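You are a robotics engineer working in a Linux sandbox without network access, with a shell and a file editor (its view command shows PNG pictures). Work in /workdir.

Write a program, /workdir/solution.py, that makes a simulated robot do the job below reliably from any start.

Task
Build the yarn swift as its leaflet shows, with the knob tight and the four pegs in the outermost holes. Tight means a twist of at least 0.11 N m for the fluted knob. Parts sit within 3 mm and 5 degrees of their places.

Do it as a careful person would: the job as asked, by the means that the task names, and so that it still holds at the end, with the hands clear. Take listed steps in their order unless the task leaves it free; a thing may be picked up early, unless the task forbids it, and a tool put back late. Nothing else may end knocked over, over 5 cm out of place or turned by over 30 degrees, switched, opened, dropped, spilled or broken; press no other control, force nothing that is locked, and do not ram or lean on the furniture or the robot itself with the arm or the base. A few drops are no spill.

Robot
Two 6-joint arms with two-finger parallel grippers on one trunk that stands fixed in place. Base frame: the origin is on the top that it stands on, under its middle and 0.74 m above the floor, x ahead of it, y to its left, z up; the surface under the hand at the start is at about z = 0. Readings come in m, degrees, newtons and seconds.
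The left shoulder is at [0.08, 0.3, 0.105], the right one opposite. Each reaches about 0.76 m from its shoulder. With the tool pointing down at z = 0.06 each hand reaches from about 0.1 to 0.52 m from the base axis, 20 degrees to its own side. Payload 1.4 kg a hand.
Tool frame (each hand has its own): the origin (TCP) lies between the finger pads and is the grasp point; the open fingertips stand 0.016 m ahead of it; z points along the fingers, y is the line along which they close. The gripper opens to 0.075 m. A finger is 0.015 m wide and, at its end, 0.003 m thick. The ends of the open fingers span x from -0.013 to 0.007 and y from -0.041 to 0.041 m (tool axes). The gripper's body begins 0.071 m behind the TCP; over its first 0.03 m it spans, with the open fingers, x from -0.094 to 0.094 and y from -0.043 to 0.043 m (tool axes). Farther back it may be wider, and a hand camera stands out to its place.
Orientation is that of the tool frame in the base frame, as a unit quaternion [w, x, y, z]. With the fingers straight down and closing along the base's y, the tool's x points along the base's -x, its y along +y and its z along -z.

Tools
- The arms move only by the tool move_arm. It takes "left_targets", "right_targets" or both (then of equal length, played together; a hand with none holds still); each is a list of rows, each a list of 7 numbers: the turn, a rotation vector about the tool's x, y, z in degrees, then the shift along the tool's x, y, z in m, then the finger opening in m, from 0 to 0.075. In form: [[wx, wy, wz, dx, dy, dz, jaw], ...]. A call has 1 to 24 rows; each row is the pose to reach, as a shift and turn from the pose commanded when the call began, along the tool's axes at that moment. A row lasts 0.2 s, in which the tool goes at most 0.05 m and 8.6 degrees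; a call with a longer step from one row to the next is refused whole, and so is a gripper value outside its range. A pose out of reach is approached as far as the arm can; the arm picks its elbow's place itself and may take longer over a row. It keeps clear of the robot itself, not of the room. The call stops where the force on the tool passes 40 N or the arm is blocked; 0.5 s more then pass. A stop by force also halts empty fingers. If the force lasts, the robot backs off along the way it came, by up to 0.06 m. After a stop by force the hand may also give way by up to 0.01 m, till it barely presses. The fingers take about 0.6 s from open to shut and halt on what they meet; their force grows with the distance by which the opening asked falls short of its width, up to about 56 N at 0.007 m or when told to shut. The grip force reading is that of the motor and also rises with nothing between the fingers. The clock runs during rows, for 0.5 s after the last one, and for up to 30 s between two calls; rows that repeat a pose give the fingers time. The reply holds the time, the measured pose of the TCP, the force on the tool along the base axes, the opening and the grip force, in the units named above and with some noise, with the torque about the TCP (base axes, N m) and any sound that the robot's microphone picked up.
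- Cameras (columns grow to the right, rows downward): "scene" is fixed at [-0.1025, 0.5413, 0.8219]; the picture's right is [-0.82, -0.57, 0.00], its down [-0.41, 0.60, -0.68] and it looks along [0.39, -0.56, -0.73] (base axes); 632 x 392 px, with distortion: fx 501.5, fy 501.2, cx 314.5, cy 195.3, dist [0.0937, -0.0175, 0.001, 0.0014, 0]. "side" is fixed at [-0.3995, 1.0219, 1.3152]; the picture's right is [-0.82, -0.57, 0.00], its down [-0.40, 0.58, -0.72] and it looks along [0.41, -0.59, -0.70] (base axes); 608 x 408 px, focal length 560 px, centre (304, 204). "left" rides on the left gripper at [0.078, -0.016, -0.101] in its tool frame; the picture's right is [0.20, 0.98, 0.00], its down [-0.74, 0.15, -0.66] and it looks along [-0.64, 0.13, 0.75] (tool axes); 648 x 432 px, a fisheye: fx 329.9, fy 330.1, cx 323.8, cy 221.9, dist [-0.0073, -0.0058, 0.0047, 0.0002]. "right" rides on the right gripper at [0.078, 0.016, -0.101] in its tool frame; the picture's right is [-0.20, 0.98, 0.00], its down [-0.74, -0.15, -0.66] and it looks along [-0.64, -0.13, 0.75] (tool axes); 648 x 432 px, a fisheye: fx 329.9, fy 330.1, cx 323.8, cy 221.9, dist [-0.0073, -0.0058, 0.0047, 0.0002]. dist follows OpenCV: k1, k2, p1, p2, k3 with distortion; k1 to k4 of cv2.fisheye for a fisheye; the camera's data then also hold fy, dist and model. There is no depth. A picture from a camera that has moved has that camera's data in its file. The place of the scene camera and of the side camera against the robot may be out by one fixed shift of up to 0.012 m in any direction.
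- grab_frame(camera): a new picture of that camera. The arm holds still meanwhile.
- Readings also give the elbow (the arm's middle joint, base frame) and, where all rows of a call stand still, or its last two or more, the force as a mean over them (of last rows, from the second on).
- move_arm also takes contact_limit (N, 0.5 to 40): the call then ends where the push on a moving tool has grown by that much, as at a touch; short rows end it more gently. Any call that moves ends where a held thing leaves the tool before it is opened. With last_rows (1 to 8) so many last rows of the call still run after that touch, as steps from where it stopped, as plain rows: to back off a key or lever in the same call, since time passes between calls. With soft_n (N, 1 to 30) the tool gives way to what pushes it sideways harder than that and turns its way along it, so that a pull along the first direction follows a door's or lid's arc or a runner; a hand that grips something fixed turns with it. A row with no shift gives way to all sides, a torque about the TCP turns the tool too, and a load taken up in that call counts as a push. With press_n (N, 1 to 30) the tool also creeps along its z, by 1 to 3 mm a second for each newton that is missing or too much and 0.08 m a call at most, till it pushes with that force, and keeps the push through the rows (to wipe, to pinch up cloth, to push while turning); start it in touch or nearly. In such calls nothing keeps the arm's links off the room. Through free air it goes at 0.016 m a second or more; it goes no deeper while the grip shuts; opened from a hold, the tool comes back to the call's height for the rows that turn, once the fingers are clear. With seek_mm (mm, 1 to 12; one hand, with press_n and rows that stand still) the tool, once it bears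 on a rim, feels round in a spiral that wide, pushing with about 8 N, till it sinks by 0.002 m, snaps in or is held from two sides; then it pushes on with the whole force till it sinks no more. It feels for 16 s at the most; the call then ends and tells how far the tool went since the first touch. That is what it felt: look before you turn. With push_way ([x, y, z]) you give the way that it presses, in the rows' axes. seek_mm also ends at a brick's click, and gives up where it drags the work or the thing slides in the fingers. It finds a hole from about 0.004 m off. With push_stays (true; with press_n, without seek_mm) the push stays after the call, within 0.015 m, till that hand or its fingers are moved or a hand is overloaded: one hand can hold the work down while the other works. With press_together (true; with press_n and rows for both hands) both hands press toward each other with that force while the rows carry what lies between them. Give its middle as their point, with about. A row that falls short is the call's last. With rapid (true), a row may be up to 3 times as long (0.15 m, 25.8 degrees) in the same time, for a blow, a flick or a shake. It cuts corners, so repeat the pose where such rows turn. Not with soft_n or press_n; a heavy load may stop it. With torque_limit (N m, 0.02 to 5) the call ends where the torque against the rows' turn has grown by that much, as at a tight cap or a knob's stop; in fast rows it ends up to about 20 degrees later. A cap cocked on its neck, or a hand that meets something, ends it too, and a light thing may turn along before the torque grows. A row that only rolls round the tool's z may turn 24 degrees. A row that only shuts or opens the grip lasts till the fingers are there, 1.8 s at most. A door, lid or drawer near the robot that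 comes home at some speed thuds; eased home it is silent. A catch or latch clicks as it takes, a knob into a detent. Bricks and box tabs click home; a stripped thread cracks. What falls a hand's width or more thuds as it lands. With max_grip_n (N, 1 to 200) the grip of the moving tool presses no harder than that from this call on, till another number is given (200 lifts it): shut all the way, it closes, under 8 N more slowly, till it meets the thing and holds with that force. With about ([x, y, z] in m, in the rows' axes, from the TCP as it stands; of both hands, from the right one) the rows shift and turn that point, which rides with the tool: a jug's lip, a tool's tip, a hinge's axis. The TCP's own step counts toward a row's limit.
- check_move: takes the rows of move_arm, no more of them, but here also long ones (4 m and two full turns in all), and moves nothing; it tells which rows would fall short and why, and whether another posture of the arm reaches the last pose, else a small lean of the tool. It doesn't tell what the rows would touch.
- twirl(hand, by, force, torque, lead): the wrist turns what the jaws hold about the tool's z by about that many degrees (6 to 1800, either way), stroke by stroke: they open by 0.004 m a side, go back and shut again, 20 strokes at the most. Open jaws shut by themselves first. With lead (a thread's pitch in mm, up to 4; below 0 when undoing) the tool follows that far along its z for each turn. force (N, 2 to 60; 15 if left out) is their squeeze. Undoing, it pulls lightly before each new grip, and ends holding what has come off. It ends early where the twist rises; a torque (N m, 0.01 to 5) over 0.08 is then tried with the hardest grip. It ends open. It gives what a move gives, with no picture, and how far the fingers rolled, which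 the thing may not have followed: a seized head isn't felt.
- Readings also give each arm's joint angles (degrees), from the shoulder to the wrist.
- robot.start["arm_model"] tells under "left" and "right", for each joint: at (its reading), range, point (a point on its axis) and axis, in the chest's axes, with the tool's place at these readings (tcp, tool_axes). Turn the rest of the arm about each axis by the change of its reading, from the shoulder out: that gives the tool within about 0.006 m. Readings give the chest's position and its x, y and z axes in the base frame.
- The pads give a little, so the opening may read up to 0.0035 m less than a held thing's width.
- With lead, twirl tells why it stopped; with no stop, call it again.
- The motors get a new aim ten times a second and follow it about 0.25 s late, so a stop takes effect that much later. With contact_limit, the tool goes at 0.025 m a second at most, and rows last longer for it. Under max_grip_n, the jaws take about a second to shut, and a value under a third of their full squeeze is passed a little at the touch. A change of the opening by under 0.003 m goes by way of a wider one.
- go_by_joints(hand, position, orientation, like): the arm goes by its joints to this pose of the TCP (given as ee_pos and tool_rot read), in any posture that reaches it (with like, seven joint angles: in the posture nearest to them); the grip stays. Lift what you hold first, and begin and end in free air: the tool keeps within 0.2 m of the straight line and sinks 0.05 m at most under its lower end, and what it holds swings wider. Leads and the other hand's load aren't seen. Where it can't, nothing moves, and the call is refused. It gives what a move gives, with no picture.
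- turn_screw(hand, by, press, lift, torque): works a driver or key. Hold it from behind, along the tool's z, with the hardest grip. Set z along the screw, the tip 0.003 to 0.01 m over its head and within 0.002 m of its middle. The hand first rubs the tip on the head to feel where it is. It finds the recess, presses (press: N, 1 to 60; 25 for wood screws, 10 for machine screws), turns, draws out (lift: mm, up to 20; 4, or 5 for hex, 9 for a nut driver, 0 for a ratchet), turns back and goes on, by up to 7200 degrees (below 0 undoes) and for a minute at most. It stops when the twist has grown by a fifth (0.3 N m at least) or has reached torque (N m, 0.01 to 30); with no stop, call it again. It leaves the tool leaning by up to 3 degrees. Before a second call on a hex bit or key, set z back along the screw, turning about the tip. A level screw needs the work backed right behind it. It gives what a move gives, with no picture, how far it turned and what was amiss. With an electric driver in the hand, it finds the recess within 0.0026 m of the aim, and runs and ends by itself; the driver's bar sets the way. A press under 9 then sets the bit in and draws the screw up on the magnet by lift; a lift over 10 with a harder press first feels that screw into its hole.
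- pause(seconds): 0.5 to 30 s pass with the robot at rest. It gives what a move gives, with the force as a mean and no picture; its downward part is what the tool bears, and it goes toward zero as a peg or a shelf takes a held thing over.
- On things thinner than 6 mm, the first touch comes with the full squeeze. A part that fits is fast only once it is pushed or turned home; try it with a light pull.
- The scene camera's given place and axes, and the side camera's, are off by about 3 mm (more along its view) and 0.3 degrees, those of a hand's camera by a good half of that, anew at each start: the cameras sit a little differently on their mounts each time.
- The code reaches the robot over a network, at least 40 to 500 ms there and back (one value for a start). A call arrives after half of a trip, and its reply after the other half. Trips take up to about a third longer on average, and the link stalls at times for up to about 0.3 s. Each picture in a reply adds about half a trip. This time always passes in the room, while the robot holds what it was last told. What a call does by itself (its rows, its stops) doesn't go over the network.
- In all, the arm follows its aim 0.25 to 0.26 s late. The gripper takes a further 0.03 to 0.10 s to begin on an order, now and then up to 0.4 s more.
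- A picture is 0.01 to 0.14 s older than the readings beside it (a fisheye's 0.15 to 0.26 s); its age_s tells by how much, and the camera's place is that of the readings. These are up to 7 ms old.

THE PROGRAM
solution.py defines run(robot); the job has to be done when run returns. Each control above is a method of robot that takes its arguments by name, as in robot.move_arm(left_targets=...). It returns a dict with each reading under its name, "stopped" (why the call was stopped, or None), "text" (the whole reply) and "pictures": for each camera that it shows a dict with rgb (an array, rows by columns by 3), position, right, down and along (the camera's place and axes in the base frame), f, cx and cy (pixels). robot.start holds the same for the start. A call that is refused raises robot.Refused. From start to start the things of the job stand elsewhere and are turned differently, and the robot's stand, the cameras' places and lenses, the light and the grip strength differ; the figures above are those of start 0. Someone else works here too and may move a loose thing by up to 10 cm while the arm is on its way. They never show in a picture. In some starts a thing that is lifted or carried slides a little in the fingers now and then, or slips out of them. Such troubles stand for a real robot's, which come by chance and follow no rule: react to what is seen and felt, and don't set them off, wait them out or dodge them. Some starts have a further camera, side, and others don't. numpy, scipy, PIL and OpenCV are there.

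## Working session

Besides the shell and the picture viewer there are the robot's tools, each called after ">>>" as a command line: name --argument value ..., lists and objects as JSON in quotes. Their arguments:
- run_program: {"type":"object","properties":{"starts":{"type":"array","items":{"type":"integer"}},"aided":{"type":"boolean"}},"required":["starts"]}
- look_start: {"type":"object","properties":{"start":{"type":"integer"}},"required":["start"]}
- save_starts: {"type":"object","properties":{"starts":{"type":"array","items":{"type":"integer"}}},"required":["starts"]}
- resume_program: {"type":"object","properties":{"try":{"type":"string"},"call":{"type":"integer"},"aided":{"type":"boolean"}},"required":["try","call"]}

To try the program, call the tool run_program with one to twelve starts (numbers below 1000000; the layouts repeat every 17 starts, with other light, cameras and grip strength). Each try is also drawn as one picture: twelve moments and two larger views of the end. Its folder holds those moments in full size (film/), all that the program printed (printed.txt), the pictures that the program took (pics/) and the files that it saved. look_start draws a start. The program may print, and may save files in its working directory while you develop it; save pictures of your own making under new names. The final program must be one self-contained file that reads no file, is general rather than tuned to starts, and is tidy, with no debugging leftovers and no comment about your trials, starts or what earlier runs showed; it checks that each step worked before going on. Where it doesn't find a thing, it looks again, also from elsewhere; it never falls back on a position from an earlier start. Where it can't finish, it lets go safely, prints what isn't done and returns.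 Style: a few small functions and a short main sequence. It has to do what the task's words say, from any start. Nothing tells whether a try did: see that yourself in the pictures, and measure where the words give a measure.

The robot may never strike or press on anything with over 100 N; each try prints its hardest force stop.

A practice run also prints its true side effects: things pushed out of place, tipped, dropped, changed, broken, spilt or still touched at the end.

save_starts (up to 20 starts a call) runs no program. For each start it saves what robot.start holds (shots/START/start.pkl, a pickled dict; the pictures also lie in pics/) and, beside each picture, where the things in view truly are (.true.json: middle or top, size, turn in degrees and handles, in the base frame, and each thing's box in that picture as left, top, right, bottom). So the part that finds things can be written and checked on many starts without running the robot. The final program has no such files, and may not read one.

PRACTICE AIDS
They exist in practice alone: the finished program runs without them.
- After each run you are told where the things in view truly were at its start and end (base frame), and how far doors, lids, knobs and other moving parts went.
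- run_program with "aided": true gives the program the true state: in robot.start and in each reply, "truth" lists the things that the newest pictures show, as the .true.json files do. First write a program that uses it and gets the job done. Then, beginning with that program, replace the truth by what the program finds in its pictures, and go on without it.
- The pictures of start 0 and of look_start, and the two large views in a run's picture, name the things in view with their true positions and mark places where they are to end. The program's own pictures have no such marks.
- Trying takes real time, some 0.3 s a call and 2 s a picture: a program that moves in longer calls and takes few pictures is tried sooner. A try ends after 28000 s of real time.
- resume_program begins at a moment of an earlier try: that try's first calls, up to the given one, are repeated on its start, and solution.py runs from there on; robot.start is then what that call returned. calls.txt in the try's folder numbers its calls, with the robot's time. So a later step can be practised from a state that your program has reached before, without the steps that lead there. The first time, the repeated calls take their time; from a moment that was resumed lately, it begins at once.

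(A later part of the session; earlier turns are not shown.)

View /tmp/s.png

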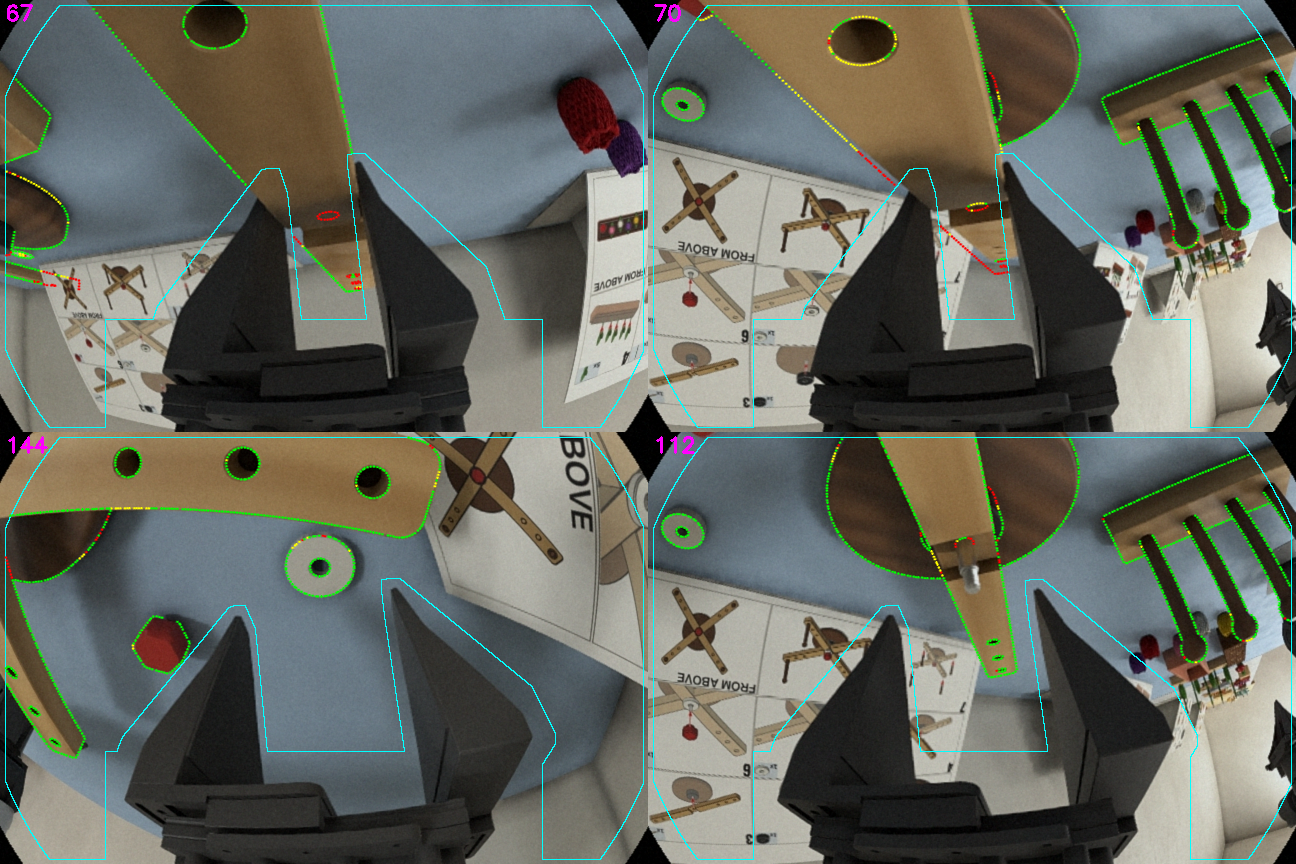

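```bash
cd /workdir/dev; ls; wc -l src/*; cat src/10_geometry.py src/20_filter.py
```

```text
ba0.py
ba7.pkl
base.py
build.py
cal7.txt
col.py
em0.py
exp.py
fing.py
fit0.py
geo.py
hook.py
kin0.py
lay.py
mask_left.npy
mask_right.npy
mont.py
off.py
poses7.pkl
replay.py
sol.py
src
t1.py
t2.py
t_al.py
t_det.py
t_dry.py
t_lf.py
t_pl.py
t_px.py
t_sag.py
t_show.py
versions
vis.py
  210 src/10_geometry.py
  148 src/20_filter.py
  223 src/30_vision.py
  197 src/40_search.py
  338 src/50_plan.py
  153 src/60_motion.py
  247 src/70_job.py
 1516 total
"""Builds the yarn swift: spacer, crossed arms, washer and knob on the bolt, then the four pegs.

One Kalman filter holds the errors of both robot arms and the poses of all parts. It is fed by
fitting the outlines of the parts to the pictures of the hand cameras. Grips and paths are chosen
against that model, and every step is looked at before the next one begins.
Lengths are in metres, angles in degrees, and poses are 4 x 4 matrices.
"""
import cv2
import numpy as np
from numpy.linalg import inv, norm
from scipy.optimize import linear_sum_assignment
from scipy.spatial.transform import Rotation


class Trouble(Exception):
    """A step did not go as planned."""


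# ---------------------------------------------------------------- poses and arm kinematics

X, Y, Z = range(3)


def shift(x=0.0, y=0.0, z=0.0):
    offset = np.stack(np.broadcast_arrays(x, y, z), -1)
    pose = np.tile(np.eye(4), offset.shape[:-1] + (1, 1))
    pose[..., :3, 3] = offset
    return pose


def turn(axis, degrees):
    angle, i, j = np.radians(degrees), (axis + 1) % 3, (axis + 2) % 3
    pose = np.tile(np.eye(4), np.shape(angle) + (1, 1))
    pose[..., i, i] = pose[..., j, j] = np.cos(angle)
    pose[..., j, i], pose[..., i, j] = np.sin(angle), -np.sin(angle)
    return pose


def apply(pose, points):
    return np.asarray(points) @ np.swapaxes(pose[..., :3, :3], -1, -2) + pose[..., None, :3, 3]


def origin(pose):
    return pose[..., :3, 3]


def pose_of(position, axes):
    pose = shift(*position)
    pose[:3, :3] = axes
    return pose


def from_twist(twist):
    return pose_of(twist[:3], Rotation.from_rotvec(twist[3:], degrees=True).as_matrix())


def to_twist(pose):
    return np.r_[origin(pose), Rotation.from_matrix(pose[:3, :3]).as_rotvec(degrees=True)]


def adjoint(pose):
    """Maps a small twist in the axes of a pose to the axes of its parent."""
    axes, matrix = pose[:3, :3], np.zeros((6, 6))
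    matrix[:3, :3] = matrix[3:, 3:] = axes
    matrix[:3, 3:] = np.radians(np.cross(origin(pose), axes.T).T)
    return matrix


def angle_of(y, x):
    return np.degrees(np.arctan2(y, x))


def heading_of(pose):
    return angle_of(pose[Y, X], pose[X, X])


def wrap(degrees):
    return (degrees + 180) % 360 - 180


def ramp(value, zero, one):
    return np.clip((value - zero) / (one - zero), 0, 1)


DOWN = turn(Y, 180)
LINKS = [(np.eye(4), Z), (shift(0.02), Y), (shift(z=0.264) @ turn(Y, -90), Y),
         (shift(0.245, 0, 0.06) @ turn(Y, -90), Y), (shift(z=-0.074), X), (DOWN, Z)]
FLANGE = shift(0.044, 0, 0.1662)
JOINT_LOW = np.array([-148, -88, 28, -88, -88, -118])
JOINT_HIGH = np.array([148, 118, 175, 88, 88, 118])


def link_poses(joints):
    """The poses of the six links and of the tool, seen from the shoulder."""
    poses = [np.eye(4)]
    for k, (link, axis) in enumerate(LINKS):
        poses.append(poses[-1] @ link @ turn(axis, joints[..., k]))
    return poses[1:] + [poses[-1] @ FLANGE]


def joints_for(tool):
    """The joint angles for a tool pose seen from the shoulder; NaN where it is too far."""
    wrist = origin(tool @ inv(FLANGE))
    yaw = angle_of(wrist[..., 1], wrist[..., 0])
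    axes = turn(Z, -yaw) @ tool
    pitch = angle_of(-axes[..., 0, 2], -axes[..., 2, 2])
    swing = np.degrees(np.arcsin(np.clip(axes[..., 1, 2], -1, 1)))
    roll = angle_of(axes[..., 1, 0], axes[..., 1, 1])
    out = np.hypot(wrist[..., 0], wrist[..., 1]) - 0.02 + 0.074 * np.sin(np.radians(pitch))
    up = wrist[..., 2] + 0.074 * np.cos(np.radians(pitch))
    upper, fore = 0.264, np.hypot(0.245, 0.06)
    cosine = (out ** 2 + up ** 2 - upper ** 2 - fore ** 2) / (2 * upper * fore)
    bend = np.arccos(np.where(abs(cosine) <= 1, cosine, np.nan))
    shoulder = angle_of(out, up) - angle_of(fore * np.sin(bend), upper + fore * np.cos(bend))
    elbow = np.degrees(bend) + angle_of(0.06, 0.245)
    return np.stack([yaw, shoulder, elbow, pitch + 180 - shoulder - elbow, swing, roll], -1)


# ---------------------------------------------------------------- shapes of the parts

def ring(radius, count, height=0.0):
    angle = (np.arange(count) + 0.5) * 2 * np.pi / count
    return np.stack([radius * np.cos(angle), radius * np.sin(angle), np.full(count, height)], 1)


def densify(polygon, step=0.001):
    closed = np.vstack([polygon, polygon[:1]])
    along = np.r_[0, np.cumsum(norm(np.diff(closed, axis=0), axis=1))]
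    stops = np.arange(0, along[-1], step)
    return np.stack([np.interp(stops, along, closed[:, k]) for k in range(3)], 1)


class Solid:
    """A box with rounded upright corners and rounded edges: a bar, a drum or a ball."""

    def __init__(self, colour, length, width, bottom, top, corner, edge=0.0, lobes=None):
        self.colour, self.corner, self.edge = colour, corner, edge
        self.middle = np.array([0, 0, (bottom + top) / 2])
        self.half = np.array([length, width, top - bottom]) / 2
        self.core = self.half - [corner, corner, edge]
        level = ring(1, 96)
        plan = np.sign(level) * self.core + (corner - edge) * level
        if lobes is not None:
            centres = ring(corner - lobes, 6)
            plan = centres[np.argmax(level @ centres.T, 1)] + (lobes - edge) * level
        rise = np.radians(np.r_[-90:0:15, -1, 1, 15:91:15])[:, None, None]
        height = (np.sign(rise) * self.core[Z] + edge * np.sin(rise)) * [0, 0, 1]
        self.vertices = (self.middle + plan + edge * np.cos(rise) * level + height).reshape(-1, 3)

    def distance(self, points):
        x, y, z = np.moveaxis(abs(points - self.middle) - self.core, -1, 0)
        flat = np.hypot(np.maximum(x, 0), np.maximum(y, 0)) + np.minimum(np.maximum(x, y), 0)
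        flat -= self.corner - self.edge
        inside = np.minimum(np.maximum(flat, z), 0)
        return np.hypot(np.maximum(flat, 0), np.maximum(z, 0)) + inside - self.edge

    def depth(self, eye, rays):
        """How far the rays go till they meet this solid; infinite where they miss it."""
        along = rays @ (self.middle - eye)
        near = np.flatnonzero(norm(eye + along[:, None] * rays - self.middle, axis=1) < norm(self.half))
        depth, gone = np.full(len(rays), np.inf), np.maximum(along[near] - norm(self.half), 0)
        for _ in range(12 if len(near) else 0):
            gap = self.distance(eye + gone[:, None] * rays[near])
            gone = gone + gap
            depth[near] = np.where(gap < 0.001, gone, np.inf)
        return depth

    def outline(self, eye):
        ahead = self.middle + np.clip(eye - self.middle, -self.half, self.half) - eye
        right = np.cross(ahead, [0.48, 0.6, 0.64])
        seen = (self.vertices - eye) @ np.array([right, np.cross(ahead, right) / norm(ahead), ahead]).T
        hull = cv2.convexHull(np.float32(1000 * seen[:, :2] / seen[:, 2:]), returnPoints=False)
        return densify(self.vertices[hull[:, 0]])


class Hole:
    """The rim of a hole in a top face."""

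    def __init__(self, colour, radius, x, height):
        self.colour, self.rim = colour, densify(ring(radius, 32, height) + [x, 0, 0], 0.0005)

    def outline(self, eye):
        return self.rim


def drum(colour, radius, bottom, top, edge=0.0, lobes=None):
    return Solid(colour, 2 * radius, 2 * radius, bottom, top, radius, edge, lobes)


def bar_shapes(floor_of_middle_hole):
    holes = [Hole("light wood", 0.0052, x, 0.02) for x in BAR_HOLES]
    return [Solid("light wood", 0.44, 0.0337, 0, 0.02, 0.008, 0.0015),
            Hole("light wood", 0.0052, 0, floor_of_middle_hole)] + holes


BAR_HOLES = (0.2, -0.2, 0.16, -0.16, 0.12, -0.12)
BLOCK_HOLES = (-0.0675, -0.0225, 0.0225, 0.0675)
BOLT_TOP = 0.09
SHAPES = {
    "foot": [drum("dark wood", 0.08, 0, 0.026, 0.008), drum(None, 0.005, 0.026, BOLT_TOP)],
    "lower arm": bar_shapes(0.01),
    "upper arm": bar_shapes(0.02),
    "block": [Solid("light wood", 0.19, 0.05, 0, 0.024, 0.004, 0.002)],
    "spacer": [drum("black", 0.0238, 0, 0.022, 0.0005)],
    "washer": [drum(None, 0.0186, 0, 0.007), drum("white", 0.0186, 0.0078, 0.008),
               Hole("white", 0.0055, 0, 0.008)],
    "knob": [drum("red", 0.018, 0.007, 0.026, 0.002, lobes=0.004), drum("red", 0.0097, 0, 0.007)],
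    "peg": [drum("dark wood", 0.007, 0.015, 0.11), drum("dark wood", 0.0104, 0.1046, 0.1254, 0.0104),
            drum("dark wood", 0.0045, 0, 0.015)],
}


# ---------------------------------------------------------------- what is known about the poses

def spread(x=0.0, y=0.0, z=0.0, rx=0.0, ry=0.0, rz=0.0):
    """Standard deviations of a pose along and about its own axes, given in mm and degrees."""
    return np.array([x / 1000, y / 1000, z / 1000, rx, ry, rz])


class Belief:
    """An error-state Kalman filter over a tree of frames."""

    SIZE = 6 * 32

    def __init__(self):
        self.frames, self.covariance = [], np.zeros((self.SIZE, self.SIZE))

    def save(self):
        return self.covariance.copy(), [(frame.parent, frame.offset) for frame in self.frames]

    def restore(self, saved, correction=None):
        self.covariance = saved[0].copy()
        for frame, (parent, offset) in zip(self.frames, saved[1]):
            frame.parent, frame.offset = parent, offset
            if correction is not None and correction[frame.rows].any():
                frame.offset = offset @ from_twist(correction[frame.rows])

    def posterior(self, information):
        covariance = np.linalg.solve(np.eye(self.SIZE) + self.covariance @ information, self.covariance)
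        return (covariance + covariance.T) / 2

    def observe(self, frame, reference, pose, deviation):
        """Takes in that the frame has this pose in the reference; a deviation of 0 leaves it open."""
        weight = np.where(deviation > 0, 1 / np.maximum(deviation, 1e-9) ** 2, 0)
        rows = inv(adjoint(frame.pose)) @ (frame.jacobian() - reference.jacobian())
        miss = to_twist(inv(frame.pose) @ reference.pose @ pose)
        self.covariance = self.posterior(rows.T * weight @ rows)
        self.restore(self.save(), self.covariance @ (rows.T * weight @ miss))


class Frame:
    """A pose in the tree: that of its parent, then a given step, then an uncertain offset."""

    def __init__(self, belief, parent, given=np.eye(4), deviation=spread()):
        self.belief, self.given = belief, given
        self.rows = slice(6 * len(belief.frames), 6 * len(belief.frames) + 6)
        belief.frames.append(self)
        self.reset(parent, np.eye(4), deviation)

    @property
    def pose(self):
        step = self.given @ self.offset
        return self.parent.pose @ step if self.parent else step

    def jacobian(self):
        matrix = self.parent.jacobian() if self.parent else np.zeros((6, Belief.SIZE))
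        matrix[:, self.rows] = adjoint(self.pose)
        return matrix

    def rides_on(self, other):
        return self is other or (self.parent is not None and self.parent.rides_on(other))

    def reset(self, parent, offset, deviation):
        self.parent, self.offset = parent, offset
        self.loosen(deviation, keep=0.0)

    def loosen(self, deviation, keep=1.0):
        covariance = self.belief.covariance
        covariance[self.rows] *= keep
        covariance[:, self.rows] *= keep
        covariance[self.rows, self.rows] += np.diag(deviation ** 2)

    def jostle(self, deviation):
        """Like loosen, but along and about the axes of the parent."""
        change = inv(adjoint(self.offset)) * deviation
        self.belief.covariance[self.rows, self.rows] += change @ change.T

    def attach(self, parent):
        """Changes the parent and keeps the pose and all that is known about it."""
        change = np.eye(Belief.SIZE)
        change[self.rows] = inv(adjoint(self.pose)) @ (self.jacobian() - parent.jacobian())
        self.belief.covariance = change @ self.belief.covariance @ change.T
        self.offset, self.parent = inv(parent.pose) @ self.pose, parent


class Part(Frame):
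    """A part of the kit. It has no parent as long as its place is not known."""

    def __init__(self, belief, kind):
        super().__init__(belief, None)
        self.become(kind)

    def become(self, kind):
        self.kind, self.shapes = kind, SHAPES[kind]
        self.solids = [shape for shape in self.shapes if isinstance(shape, Solid)]


class Arm:
    """The model of one robot arm, with the errors of its base, its joints and its camera."""

    PLAY = spread(0.7, 0.7, 0.7, 0.2, 0.2, 0.2)

    def __init__(self, table, name, start):
        belief, self.name, self.side = table.belief, name, 1 if name == "left" else -1
        self.stand = shift(0.06, 0.3 * self.side, 0.105)
        self.park = np.array([0, 0.17, 0.2, 0, 30, 0])
        self.base = link = Frame(belief, table, self.stand, spread(13, 6, 7, 0.5, 1, 0.4))
        self.links = []
        for (_, axis), error in zip(LINKS, (0.5, 0.7, 0.8, 3, 2, 2.5)):
            link = Frame(belief, link, deviation=error * np.eye(6)[3 + axis])
            self.links.append(link)
        self.tool = Frame(belief, link, FLANGE, self.PLAY)
        tool = self.read_tool(start)
        self.mount = inv(tool) @ camera_pose(start["pictures"][name])
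        self.camera = Frame(belief, self.tool, self.mount, spread(1.5, 1.5, 1.5, 0.25, 0.25, 0.25))
        self.joints = joints_for(inv(self.stand) @ tool)
        self.note(tool)
        belief.observe(self.tool, table, tool, spread(4, 4, 4))

    def read_tool(self, reply):
        w, x, y, z = reply[self.name + "_tool_rot"]
        return pose_of(reply[self.name + "_ee_pos"], Rotation.from_quat([x, y, z, w]).as_matrix())

    def note(self, read_tool):
        self.latest = read_tool
        self.take(read_tool)

    def take(self, read_tool):
        """Follows a reading. The farther the arm has gone, the less is known of its play."""
        joints = joints_for(inv(self.stand) @ read_tool)
        keep = 0.99 * np.exp(-norm(joints - self.joints) / 25)
        self.joints = joints
        for frame, (link, axis), angle in zip(self.links, LINKS, joints):
            frame.given = link @ turn(axis, angle)
        self.tool.offset = from_twist(keep * to_twist(self.tool.offset))
        self.tool.loosen(np.sqrt(1 - keep ** 2) * self.PLAY, keep)

    def errors(self):
        return np.array([to_twist(frame.offset)[3 + axis] for frame, (_, axis) in zip(self.links, LINKS)])

    def readings_at(self, tools):
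        """What the joints read when the tool truly has these poses."""
        return joints_for(inv(self.base.pose) @ tools @ inv(self.tool.offset)) - self.errors()


def camera_pose(picture):
    axes = np.array([picture["right"], picture["down"], picture["along"]]).T
    return pose_of(picture["position"], Rotation.from_matrix(axes).as_matrix())
```

```bash
cd /workdir/dev; cat src/30_vision.py src/40_search.py
```

```text
# ---------------------------------------------------------------- pictures

BLEED = 0.6  # pixels by which blur carries an edge to its dark side, for each unit of contrast
FINGER = np.array([[6, 0, 16], [-7, 0, 16], [6, 3, 16], [-7, 3, 16], [6, 0, -66], [6, 30, -50],
                   [6, 30, -66], [-55, 0, -52], [-55, 30, -66], [-55, 0, -66]]) / 1000


def sample(image, pixels):
    pixels = np.float32(pixels)
    return cv2.remap(image, pixels[..., 0], pixels[..., 1], cv2.INTER_LINEAR)


def likeness(colour, tones):
    """How well pixels fit a colour. Tones are red - green, green - blue and green, as logarithms
    and with those of the table taken off."""
    red, yellow, light = np.moveaxis(tones, -1, 0)
    warm = red + yellow
    if colour == "table":
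        return ramp(abs(warm), 0.14, 0.07) * ramp(light, -1.0, -0.7)
    if colour == "black":
        return ramp(light, -0.5, -0.8) * ramp(warm, 0.55, 0.4)
    if colour == "white":
        return ramp(light, -0.35, 0.0) * ramp(warm, 0.06, 0.14) * ramp(warm, 0.55, 0.4)
    if colour == "red":
        return ramp(red - yellow, 0.3, 0.6)
    wood = ramp(warm, 0.3, 0.5) * ramp(red - yellow, 0.5, 0.3)
    return wood * (ramp(light, -1.3, -0.8) if colour == "light wood" else ramp(light, -0.1, -0.45))


class View:
    """A picture of a hand camera."""

    def __init__(self, arm, picture, jaw, earlier=None):
        self.arm, self.read_tool = arm, camera_pose(picture) @ inv(arm.mount)
        self.focal, self.centre = [picture["f"], picture["fy"]], [picture["cx"], picture["cy"]]
        self.distortion = np.r_[picture["dist"][::-1], 1]
        rgb = cv2.GaussianBlur(np.float32(picture["rgb"]), (0, 0), 0.7)
        self.clear = self.clear_area(rgb, jaw)
        red, green, blue = np.moveaxis(np.log(rgb + 8), -1, 0)
        tones = np.stack([red - green, green - blue, green], -1)
        self.table = self.table_tone(tones, earlier)
        self.tones = tones - self.table

    def pixels(self, points):
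        """Projects points that are given in the camera's axes."""
        radius = np.hypot(points[..., 0], points[..., 1]) + 1e-12
        angle = np.arctan2(radius, points[..., 2])
        scale = angle * np.polyval(self.distortion, np.minimum(angle, 1.4) ** 2) / radius
        return points[..., :2] * scale[..., None] * self.focal + self.centre

    def clear_area(self, rgb, jaw):
        """Where neither the gripper nor the rim of the lens is in the way."""
        height, width = rgb.shape[:2]
        rows, columns = np.mgrid[:height, :width]
        clear = np.uint8(np.hypot(columns - self.centre[0], rows - self.centre[1]) < 0.54 * width)
        clear[int(0.75 * height):, int(0.17 * width):int(0.83 * width)] = 0
        for side in (1, -1):
            finger = (FINGER + [0, jaw / 2, 0]) * [1, side, 1]
            corners = self.pixels(apply(inv(self.arm.mount @ self.arm.camera.offset), finger))
            cv2.fillConvexPoly(clear, cv2.convexHull(np.int32(corners)), 0)
        return np.float32(cv2.erode(clear, np.ones((11, 11)), borderValue=0))

    def table_tone(self, tones, earlier):
        """The table is the bluest large surface. Its hue stays, its brightness follows the exposure."""
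        tones = cv2.blur(tones, (5, 5))[::4, ::4][self.clear[::4, ::4] > 0]
        tones = tones[tones[:, 2] > np.log(60)]
        warm = tones[:, 0] + tones[:, 1]
        if earlier is None:
            return np.median(tones[warm < np.percentile(warm, 8) + 0.1], 0)
        table = tones[abs(warm - earlier[0] - earlier[1]) < 0.06]
        return np.float32([*earlier[:2], np.median(table[:, 2])]) if len(table) > 300 else earlier

    def recall(self):
        """Sets the arm's model to the moment of this picture and gives the camera's pose."""
        self.arm.take(self.read_tool)
        return self.arm.camera.pose


class Trace:
    """The visible points of one outline, and where the picture has edges near them."""

    def __init__(self, view, camera, part, shape):
        self.view, self.part, self.shape = view, part, shape
        pose = part.pose
        points = apply(pose, shape.outline(origin(inv(pose) @ camera)))
        pixels = view.pixels(apply(inv(camera), points))
        tangent = np.roll(pixels, -1, 0) - np.roll(pixels, 1, 0)
        length = norm(tangent, axis=1) + 1e-9
        self.points, self.pixels = points, pixels
        self.normals = tangent[:, ::-1] * [1, -1] / length[:, None]
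        spaced = np.diff(np.cumsum(length) // 6, prepend=-1) > 0
        self.select(spaced & (sample(view.clear, pixels[None])[0] > 0.99))

    def select(self, chosen):
        self.points, self.pixels, self.normals = self.points[chosen], self.pixels[chosen], self.normals[chosen]

    def linearise(self, camera):
        """How each point moves across the outline, in pixels, with a twist of its part."""
        nudged = self.view.pixels(apply(inv(camera), self.points + 1e-5 * np.eye(3)[:, None]))
        slope = np.einsum("kni,ni->nk", nudged - self.pixels, self.normals) / 1e-5
        self.slopes = np.hstack([slope, np.radians(np.cross(self.points, slope))])
        self.jacobian = self.part.jacobian() - self.view.arm.camera.jacobian()

    def search(self, covariance, widest, narrowing):
        """Finds the best edge across the outline at each point, within what the belief allows."""
        doubt = np.einsum("ni,ij,nj->n", self.slopes, self.jacobian @ covariance @ self.jacobian.T, self.slopes)
        self.window = np.clip(narrowing * np.minimum(2 * np.sqrt(abs(doubt)), widest), 1.5, None)
        steps = np.arange(-4 - int(1.5 * self.window.max()), 5 + int(1.5 * self.window.max()))
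        across = self.pixels[:, None] + steps[:, None] * self.normals[:, None]
        sideways = self.normals[:, None, ::-1] * [1, -1]
        tones = sum(sample(self.view.tones, across + k * sideways) for k in (-1, 0, 1)) / 3
        contrast = norm((tones[:, 2:] - tones[:, :-2]) * [2, 2, 0.7], axis=2)
        fit = likeness(self.shape.colour, tones)
        strength = contrast[:, 1:-1] * fit[:, :-4] * (1 - 0.6 * fit[:, 4:])
        strength *= (contrast[:, 1:-1] >= contrast[:, :-2]) & (contrast[:, 1:-1] >= contrast[:, 2:])
        strength *= sample(self.view.clear, across[:, 2:-2])
        best = np.argmax(np.sqrt(strength) * np.exp(-0.3 * (steps[2:-2] / self.window[:, None]) ** 2), 1)
        each = np.arange(len(best))
        before, peak, after = (contrast[each, best + k] for k in range(3))
        between = 0.5 * (before - after) / np.minimum(before - 2 * peak + after, -1e-6)
        bleed = BLEED * (tones[each, best + 4, 2] - tones[each, best, 2])
        self.misses = steps[best + 2] + np.clip(between, -0.5, 0.5) + bleed
        self.found = strength[each, best] > 0.09

    def evidence(self, step):
        """Information matrix and vector, with outliers and a common widening of the outline left out."""
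        rest = self.misses - self.slopes @ (self.jacobian @ step)
        weight = self.found / (1 + (rest / (0.45 * self.window)) ** 2)
        weight /= (0.3 * self.window) ** 2 * max(1, len(rest) / 25)
        rows = np.hstack([self.slopes, self.misses[:, None]])
        mean = weight @ rows
        sums = rows.T * weight @ rows - np.outer(mean, mean) / (weight.sum() + 1 / 0.5 ** 2)
        return self.jacobian.T @ sums[:6, :6] @ self.jacobian, self.jacobian.T @ sums[:6, 6]

    def agrees(self):
        return self.found & (abs(self.misses) < 1.5)


def visible_traces(view, parts, others):
    """The outlines of the parts, less what is hidden or lies before something of the same colour."""
    camera = view.arm.camera.pose
    traces = [Trace(view, camera, part, shape) for part in parts for shape in part.shapes if shape.colour]
    traces = [trace for trace in traces if len(trace.points)]
    if not traces:
        return []
    rays = np.vstack([trace.points for trace in traces]) - origin(camera)
    reach = norm(rays, axis=1)
    owner = np.repeat(np.arange(len(traces)), [len(trace.points) for trace in traces])
    visible = reach < 0.75
    for part in others:
        seen = inv(part.pose)
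        for solid in part.solids:
            depth = solid.depth(origin(seen @ camera), rays / reach[:, None] @ seen[:3, :3].T)
            itself = [t.part is part and (t.shape is solid or isinstance(t.shape, Hole)) for t in traces]
            alike = [t.shape.colour == solid.colour and isinstance(t.shape, Solid) for t in traces]
            limit = np.where(np.array(alike)[owner], 10, reach - 0.003)
            visible &= np.array(itself)[owner] | (depth > limit)
    for k, trace in enumerate(traces):
        trace.select(visible[owner == k])
    return [trace for trace in traces if len(trace.points) >= 4]


def fit_outlines(belief, view, parts, others, widest):
    """Corrects the belief till the outlines of the parts lie on the edges of the picture."""
    saved, correction, narrowing, fine_rounds = belief.save(), np.zeros(Belief.SIZE), 1.0, 0
    covariance, traces = belief.covariance, []
    while fine_rounds < 2:
        traces, step = visible_traces(view, parts, others), np.zeros(Belief.SIZE)
        if not traces:
            break
        for trace in traces:
            trace.linearise(view.arm.camera.pose)
            trace.search(belief.covariance, widest, narrowing)
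        for _ in range(3):
            matrix, vector = map(sum, zip(*(trace.evidence(step) for trace in traces)))
            covariance = belief.posterior(matrix)
            step = covariance @ (vector + matrix @ correction) - correction
        correction += step
        belief.restore(saved, correction)
        narrowing *= 0.6
        fine_rounds += max(trace.window.max() for trace in traces) <= 2
    belief.covariance = covariance
    return traces


def support(traces):
    """How much of the outlines lies on edges, and how much should; long outlines count less."""
    weights = np.array([min(len(trace.points), 40) for trace in traces])
    return np.array([weights @ [trace.agrees().mean() for trace in traces], weights.sum()])


def share(traces):
    agreeing, expected = support(traces)
    return agreeing / max(expected, 1)


def of_part(traces, part):
    return [trace for trace in traces if trace.part is part]


def doubtful(traces, least):
    return [part for part in {trace.part for trace in traces} if share(of_part(traces, part)) < least]


def digest(belief, view, parts, others):
    """Takes in a picture and gives the traces. Parts that are not where they should be have no say."""
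    view.recall()
    before, fits = belief.save(), []
    for widest in (4, 40):
        belief.restore(before)
        traces = fit_outlines(belief, view, parts, others, widest)
        fits.append((support(traces)[0] - widest / 20, widest, traces, belief.save()))
        if not doubtful(traces, 0.7):
            break
    _, widest, traces, after = max(fits, key=lambda fit: fit[0])
    astray = doubtful(traces, 0.45)
    belief.restore(before if astray else after)
    if astray:
        traces = [trace for trace in traces if trace.part in astray]
        traces += fit_outlines(belief, view, [part for part in parts if part not in astray], others, widest)
    return traces


# ---------------------------------------------------------------- the table from above

CELL = 0.004
GRID_CORNER = np.array([-0.14, -0.9])
GRID = np.stack(np.mgrid[:235, :450], -1) * CELL + GRID_CORNER


def unexplained(view, parts):
    """Where the picture shows something else than the gripper and these parts."""
    camera, covered = view.recall(), np.zeros(view.clear.shape, np.uint8)
    for part in parts:
        seen = inv(camera) @ part.pose
        for solid in part.solids:
            points = apply(seen, solid.outline(origin(inv(seen))))
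            if points[:, Z].min() > -0.05:
                cv2.fillPoly(covered, [np.int32(view.pixels(points))], 1)
    return view.clear * (1 - cv2.dilate(covered, np.ones((5, 5))))


def from_above(view, image, height):
    """The image laid out on the grid at a height, and the camera's distance from each cell."""
    points = apply(inv(view.recall()) @ shift(z=height), np.dstack([GRID, 0 * GRID[..., 0]]))
    return sample(image, view.pixels(points)), norm(points, axis=2)


def footprint(solid, yaw, widening):
    """A mask of the grid cells that a solid covers."""
    size = int((solid.half.max() + widening) / CELL) + 1
    cells = np.dstack([*np.mgrid[-size:size + 1, -size:size + 1] * CELL, np.zeros((2 * size + 1,) * 2)])
    return np.float32(solid.distance(apply(turn(Z, -yaw), cells) * [1, 1, 0] + solid.middle) < widening)


def likely_places(part, views, known, count=8):
    """The poses on the table where the pictures have the part's colour in the part's shape."""
    solid = next(solid for solid in part.solids if solid.colour)
    total = np.zeros(GRID.shape[:2] + (3,), np.float32)
    for view in views:
        layers = np.dstack([likeness(solid.colour, view.tones), likeness("table", view.tones), view.clear])
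        laid, distance = from_above(view, layers * unexplained(view, known)[..., None], solid.middle[Z])
        total += laid / distance[..., None] ** 3
    colour, table, _ = np.moveaxis(total / (total[..., 2:] + 0.5), -1, 0)
    yaws = np.arange(0, 180, 3) if solid.half[X] > solid.half[Y] else [0]
    scores = []
    for yaw in yaws:
        inside, around = footprint(solid, yaw, 0), footprint(solid, yaw, 0.02)
        around -= np.pad(inside, (len(around) - len(inside)) // 2)
        scores.append(cv2.filter2D(colour, -1, inside / inside.sum())
                      + cv2.filter2D(table - colour, -1, 0.5 * around / around.sum()))
    best, places = np.max(scores, 0), []
    for _ in range(count):
        cell = np.unravel_index(np.argmax(best), best.shape)
        if best[cell] < 0.55:
            break
        places.append(shift(*GRID[cell]) @ turn(Z, yaws[np.argmax([score[cell] for score in scores])]))
        offsets = apply(inv(places[-1]), np.dstack([GRID, 0 * best]))
        best[(abs(offsets[..., :2]) < np.clip(solid.half[:2] * 0.5, 0.025, None)).all(-1)] = 0
    return places


def distance_map(mask):
    """The distance of each grid cell from a mask; below zero inside it."""
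    outside, inside = (cv2.distanceTransform(np.uint8(cells), cv2.DIST_L2, 5) for cells in (mask == 0, mask))
    return np.clip((outside - inside) * CELL, -1, 1)


def at_cells(grid_map, points):
    cell = np.clip(np.int32((points[..., :2] - GRID_CORNER) / CELL + 0.5), 0, np.array(GRID.shape[:2]) - 1)
    return grid_map[cell[..., X], cell[..., Y]]


def opened(mask, size):
    return cv2.morphologyEx(np.uint8(mask), cv2.MORPH_OPEN, np.ones((size, size))) > 0


class Room:
    """All that is not part of the kit: walls, low things, and leaflets that stand leaning back."""

    LEVELS = (0.0, 0.06, 0.12)
    LEAN = np.radians(24)

    def __init__(self, views, parts, middle):
        free, seen = np.zeros((3,) + GRID.shape[:2], bool), np.zeros(GRID.shape[:2], bool)
        for view in views:
            shown = unexplained(view, parts)
            layers = np.dstack([shown * likeness("table", view.tones), cv2.erode(shown, np.ones((5, 5)))])
            for k, height in enumerate(self.LEVELS):
                laid, distance = from_above(view, layers, height)
                laid = (laid > 0.5) & (distance < 0.9)[..., None]
                free[k:] |= laid[..., 0]
                seen |= laid[..., 1] & (k == 0)
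        on_table, beyond = self.extent(opened(free[0], 7))
        by_the_robot = (GRID[..., X] < 0.13) & (abs(GRID[..., Y]) < 0.43)
        things = ~free & seen & on_table & ~by_the_robot
        self.walls, self.tall = distance_map(beyond), distance_map(opened(things[2], 7))
        self.low = [distance_map(opened(level & (self.tall > CELL), size)) for level, size in zip(things, (3, 7))]
        nearest = (self.tall < 0) & (norm(GRID - middle[:2], axis=2) < at_cells(self.tall, middle) + 0.02)
        back = (GRID[nearest] - middle[:2]).sum(0)
        self.back = np.r_[back / (norm(back) + 1e-9), 0]

    @staticmethod
    def extent(table):
        """The table's area, and what lies beyond it on the sides where the robot does not stand."""
        hull = cv2.convexHull(cv2.findNonZero(np.uint8(table)))
        corners, beyond = GRID[hull[:, 0, 1], hull[:, 0, 0]], np.zeros(table.shape, bool)
        for normal in ring(1, 180)[:, :2]:
            if normal[X] > -0.2:
                beyond |= GRID @ normal > (corners @ normal).max()
        return cv2.fillConvexPoly(np.uint8(0 * table), hull, 1) > 0, beyond

    def distance(self, points):
        upright = points - points[..., Z:] * np.tan(self.LEAN) * self.back
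        nearest = np.maximum(at_cells(self.tall, points), at_cells(self.tall, upright) * np.cos(self.LEAN))
        for outline, top in zip(self.low, self.LEVELS[1:]):
            nearest = np.minimum(nearest, np.maximum(at_cells(outline, points), points[..., Z] - top))
        return np.minimum(nearest, at_cells(self.walls, points))


class World:
    """The robot and the parts, as far as they are known."""

    LYING = spread(10, 10, 0.2, 0.1, 0.1, 3)

    def __init__(self, start):
        self.belief = Belief()
        self.table = Frame(self.belief, None)
        self.arms = [Arm(self.table, name, start) for name in ("left", "right")]
        kinds = ["foot", "lower arm", "upper arm", "block", "spacer", "washer", "knob"] + 4 * ["peg"]
        self.parts = [Part(self.belief, kind) for kind in kinds]
        self.foot, self.lower, self.upper, self.block, self.spacer, self.washer, self.knob = self.parts[:7]
        self.pegs = self.parts[7:]
        for peg, x in zip(self.pegs, BLOCK_HOLES):
            peg.reset(self.block, shift(x, 0, 0.009), spread(0.3, 0.3, 0.2, 0.7, 0.7))
        self.room = None

    def known(self):
        return [part for part in self.parts if part.rides_on(self.table)]

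    def return_to_now(self):
        for arm in self.arms:
            arm.take(arm.latest)

    def map_room(self, views):
        self.room = Room(views, self.known(), origin(self.foot.pose))
        self.return_to_now()

    def try_place(self, part, pose, views, deviation):
        """Fits a part to the pictures, beginning at this pose; gives the share of its outline seen."""
        part.reset(self.table, pose, deviation + spread(rz=20 * (part is self.knob)))
        group, counts = [other for other in self.parts if other.rides_on(part)], np.zeros(2)
        distances = np.array([norm(origin(view.recall()) - origin(pose)) for view in views])
        for k in np.argsort(distances):
            weight = (distances.min() / distances[k]) ** 2
            counts += weight * support(digest(self.belief, views[k], group, self.known()))
        return counts[0] / (counts[1] + 5)

    def find(self, part, views):
        """Looks for a part on the table in these pictures; tells whether it is there."""
        before = self.belief.save()
        part.reset(None, np.eye(4), spread())
        saved, trials = self.belief.save(), []
        for pose in likely_places(part, views, self.known()):
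            trials.append((self.try_place(part, pose, views, self.LYING), self.belief.save()))
            self.belief.restore(saved)
            if trials[-1][0] > 0.85:
                break
        self.debug = [(round(t[0], 2)) for t in trials]
        share, state = max(trials, key=lambda trial: trial[0], default=(0, saved))
        self.belief.restore(state if share > 0.55 else before)
        self.return_to_now()
        return share > 0.55

    def tell_arms_apart(self, views):
        """The middle hole of the lower arm lies deep, in its notch; that of the upper arm lies on top."""
        def votes():
            count, holes = 0, (self.lower.shapes[1], self.upper.shapes[1])
            for view in views:
                view.recall()
                saved = self.belief.save()
                traces = fit_outlines(self.belief, view, [self.lower, self.upper], self.known(), 4)
                count += sum(trace.agrees().sum() for trace in traces if trace.shape in holes)
                self.belief.restore(saved)
            return count

        def swap():
            self.lower, self.upper = self.upper, self.lower
            self.lower.become("lower arm")
            self.upper.become("upper arm")

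        first = votes()
        swap()
        second = votes()
        self.debug = first, second
        if second < first:
            swap()
        self.return_to_now()
```

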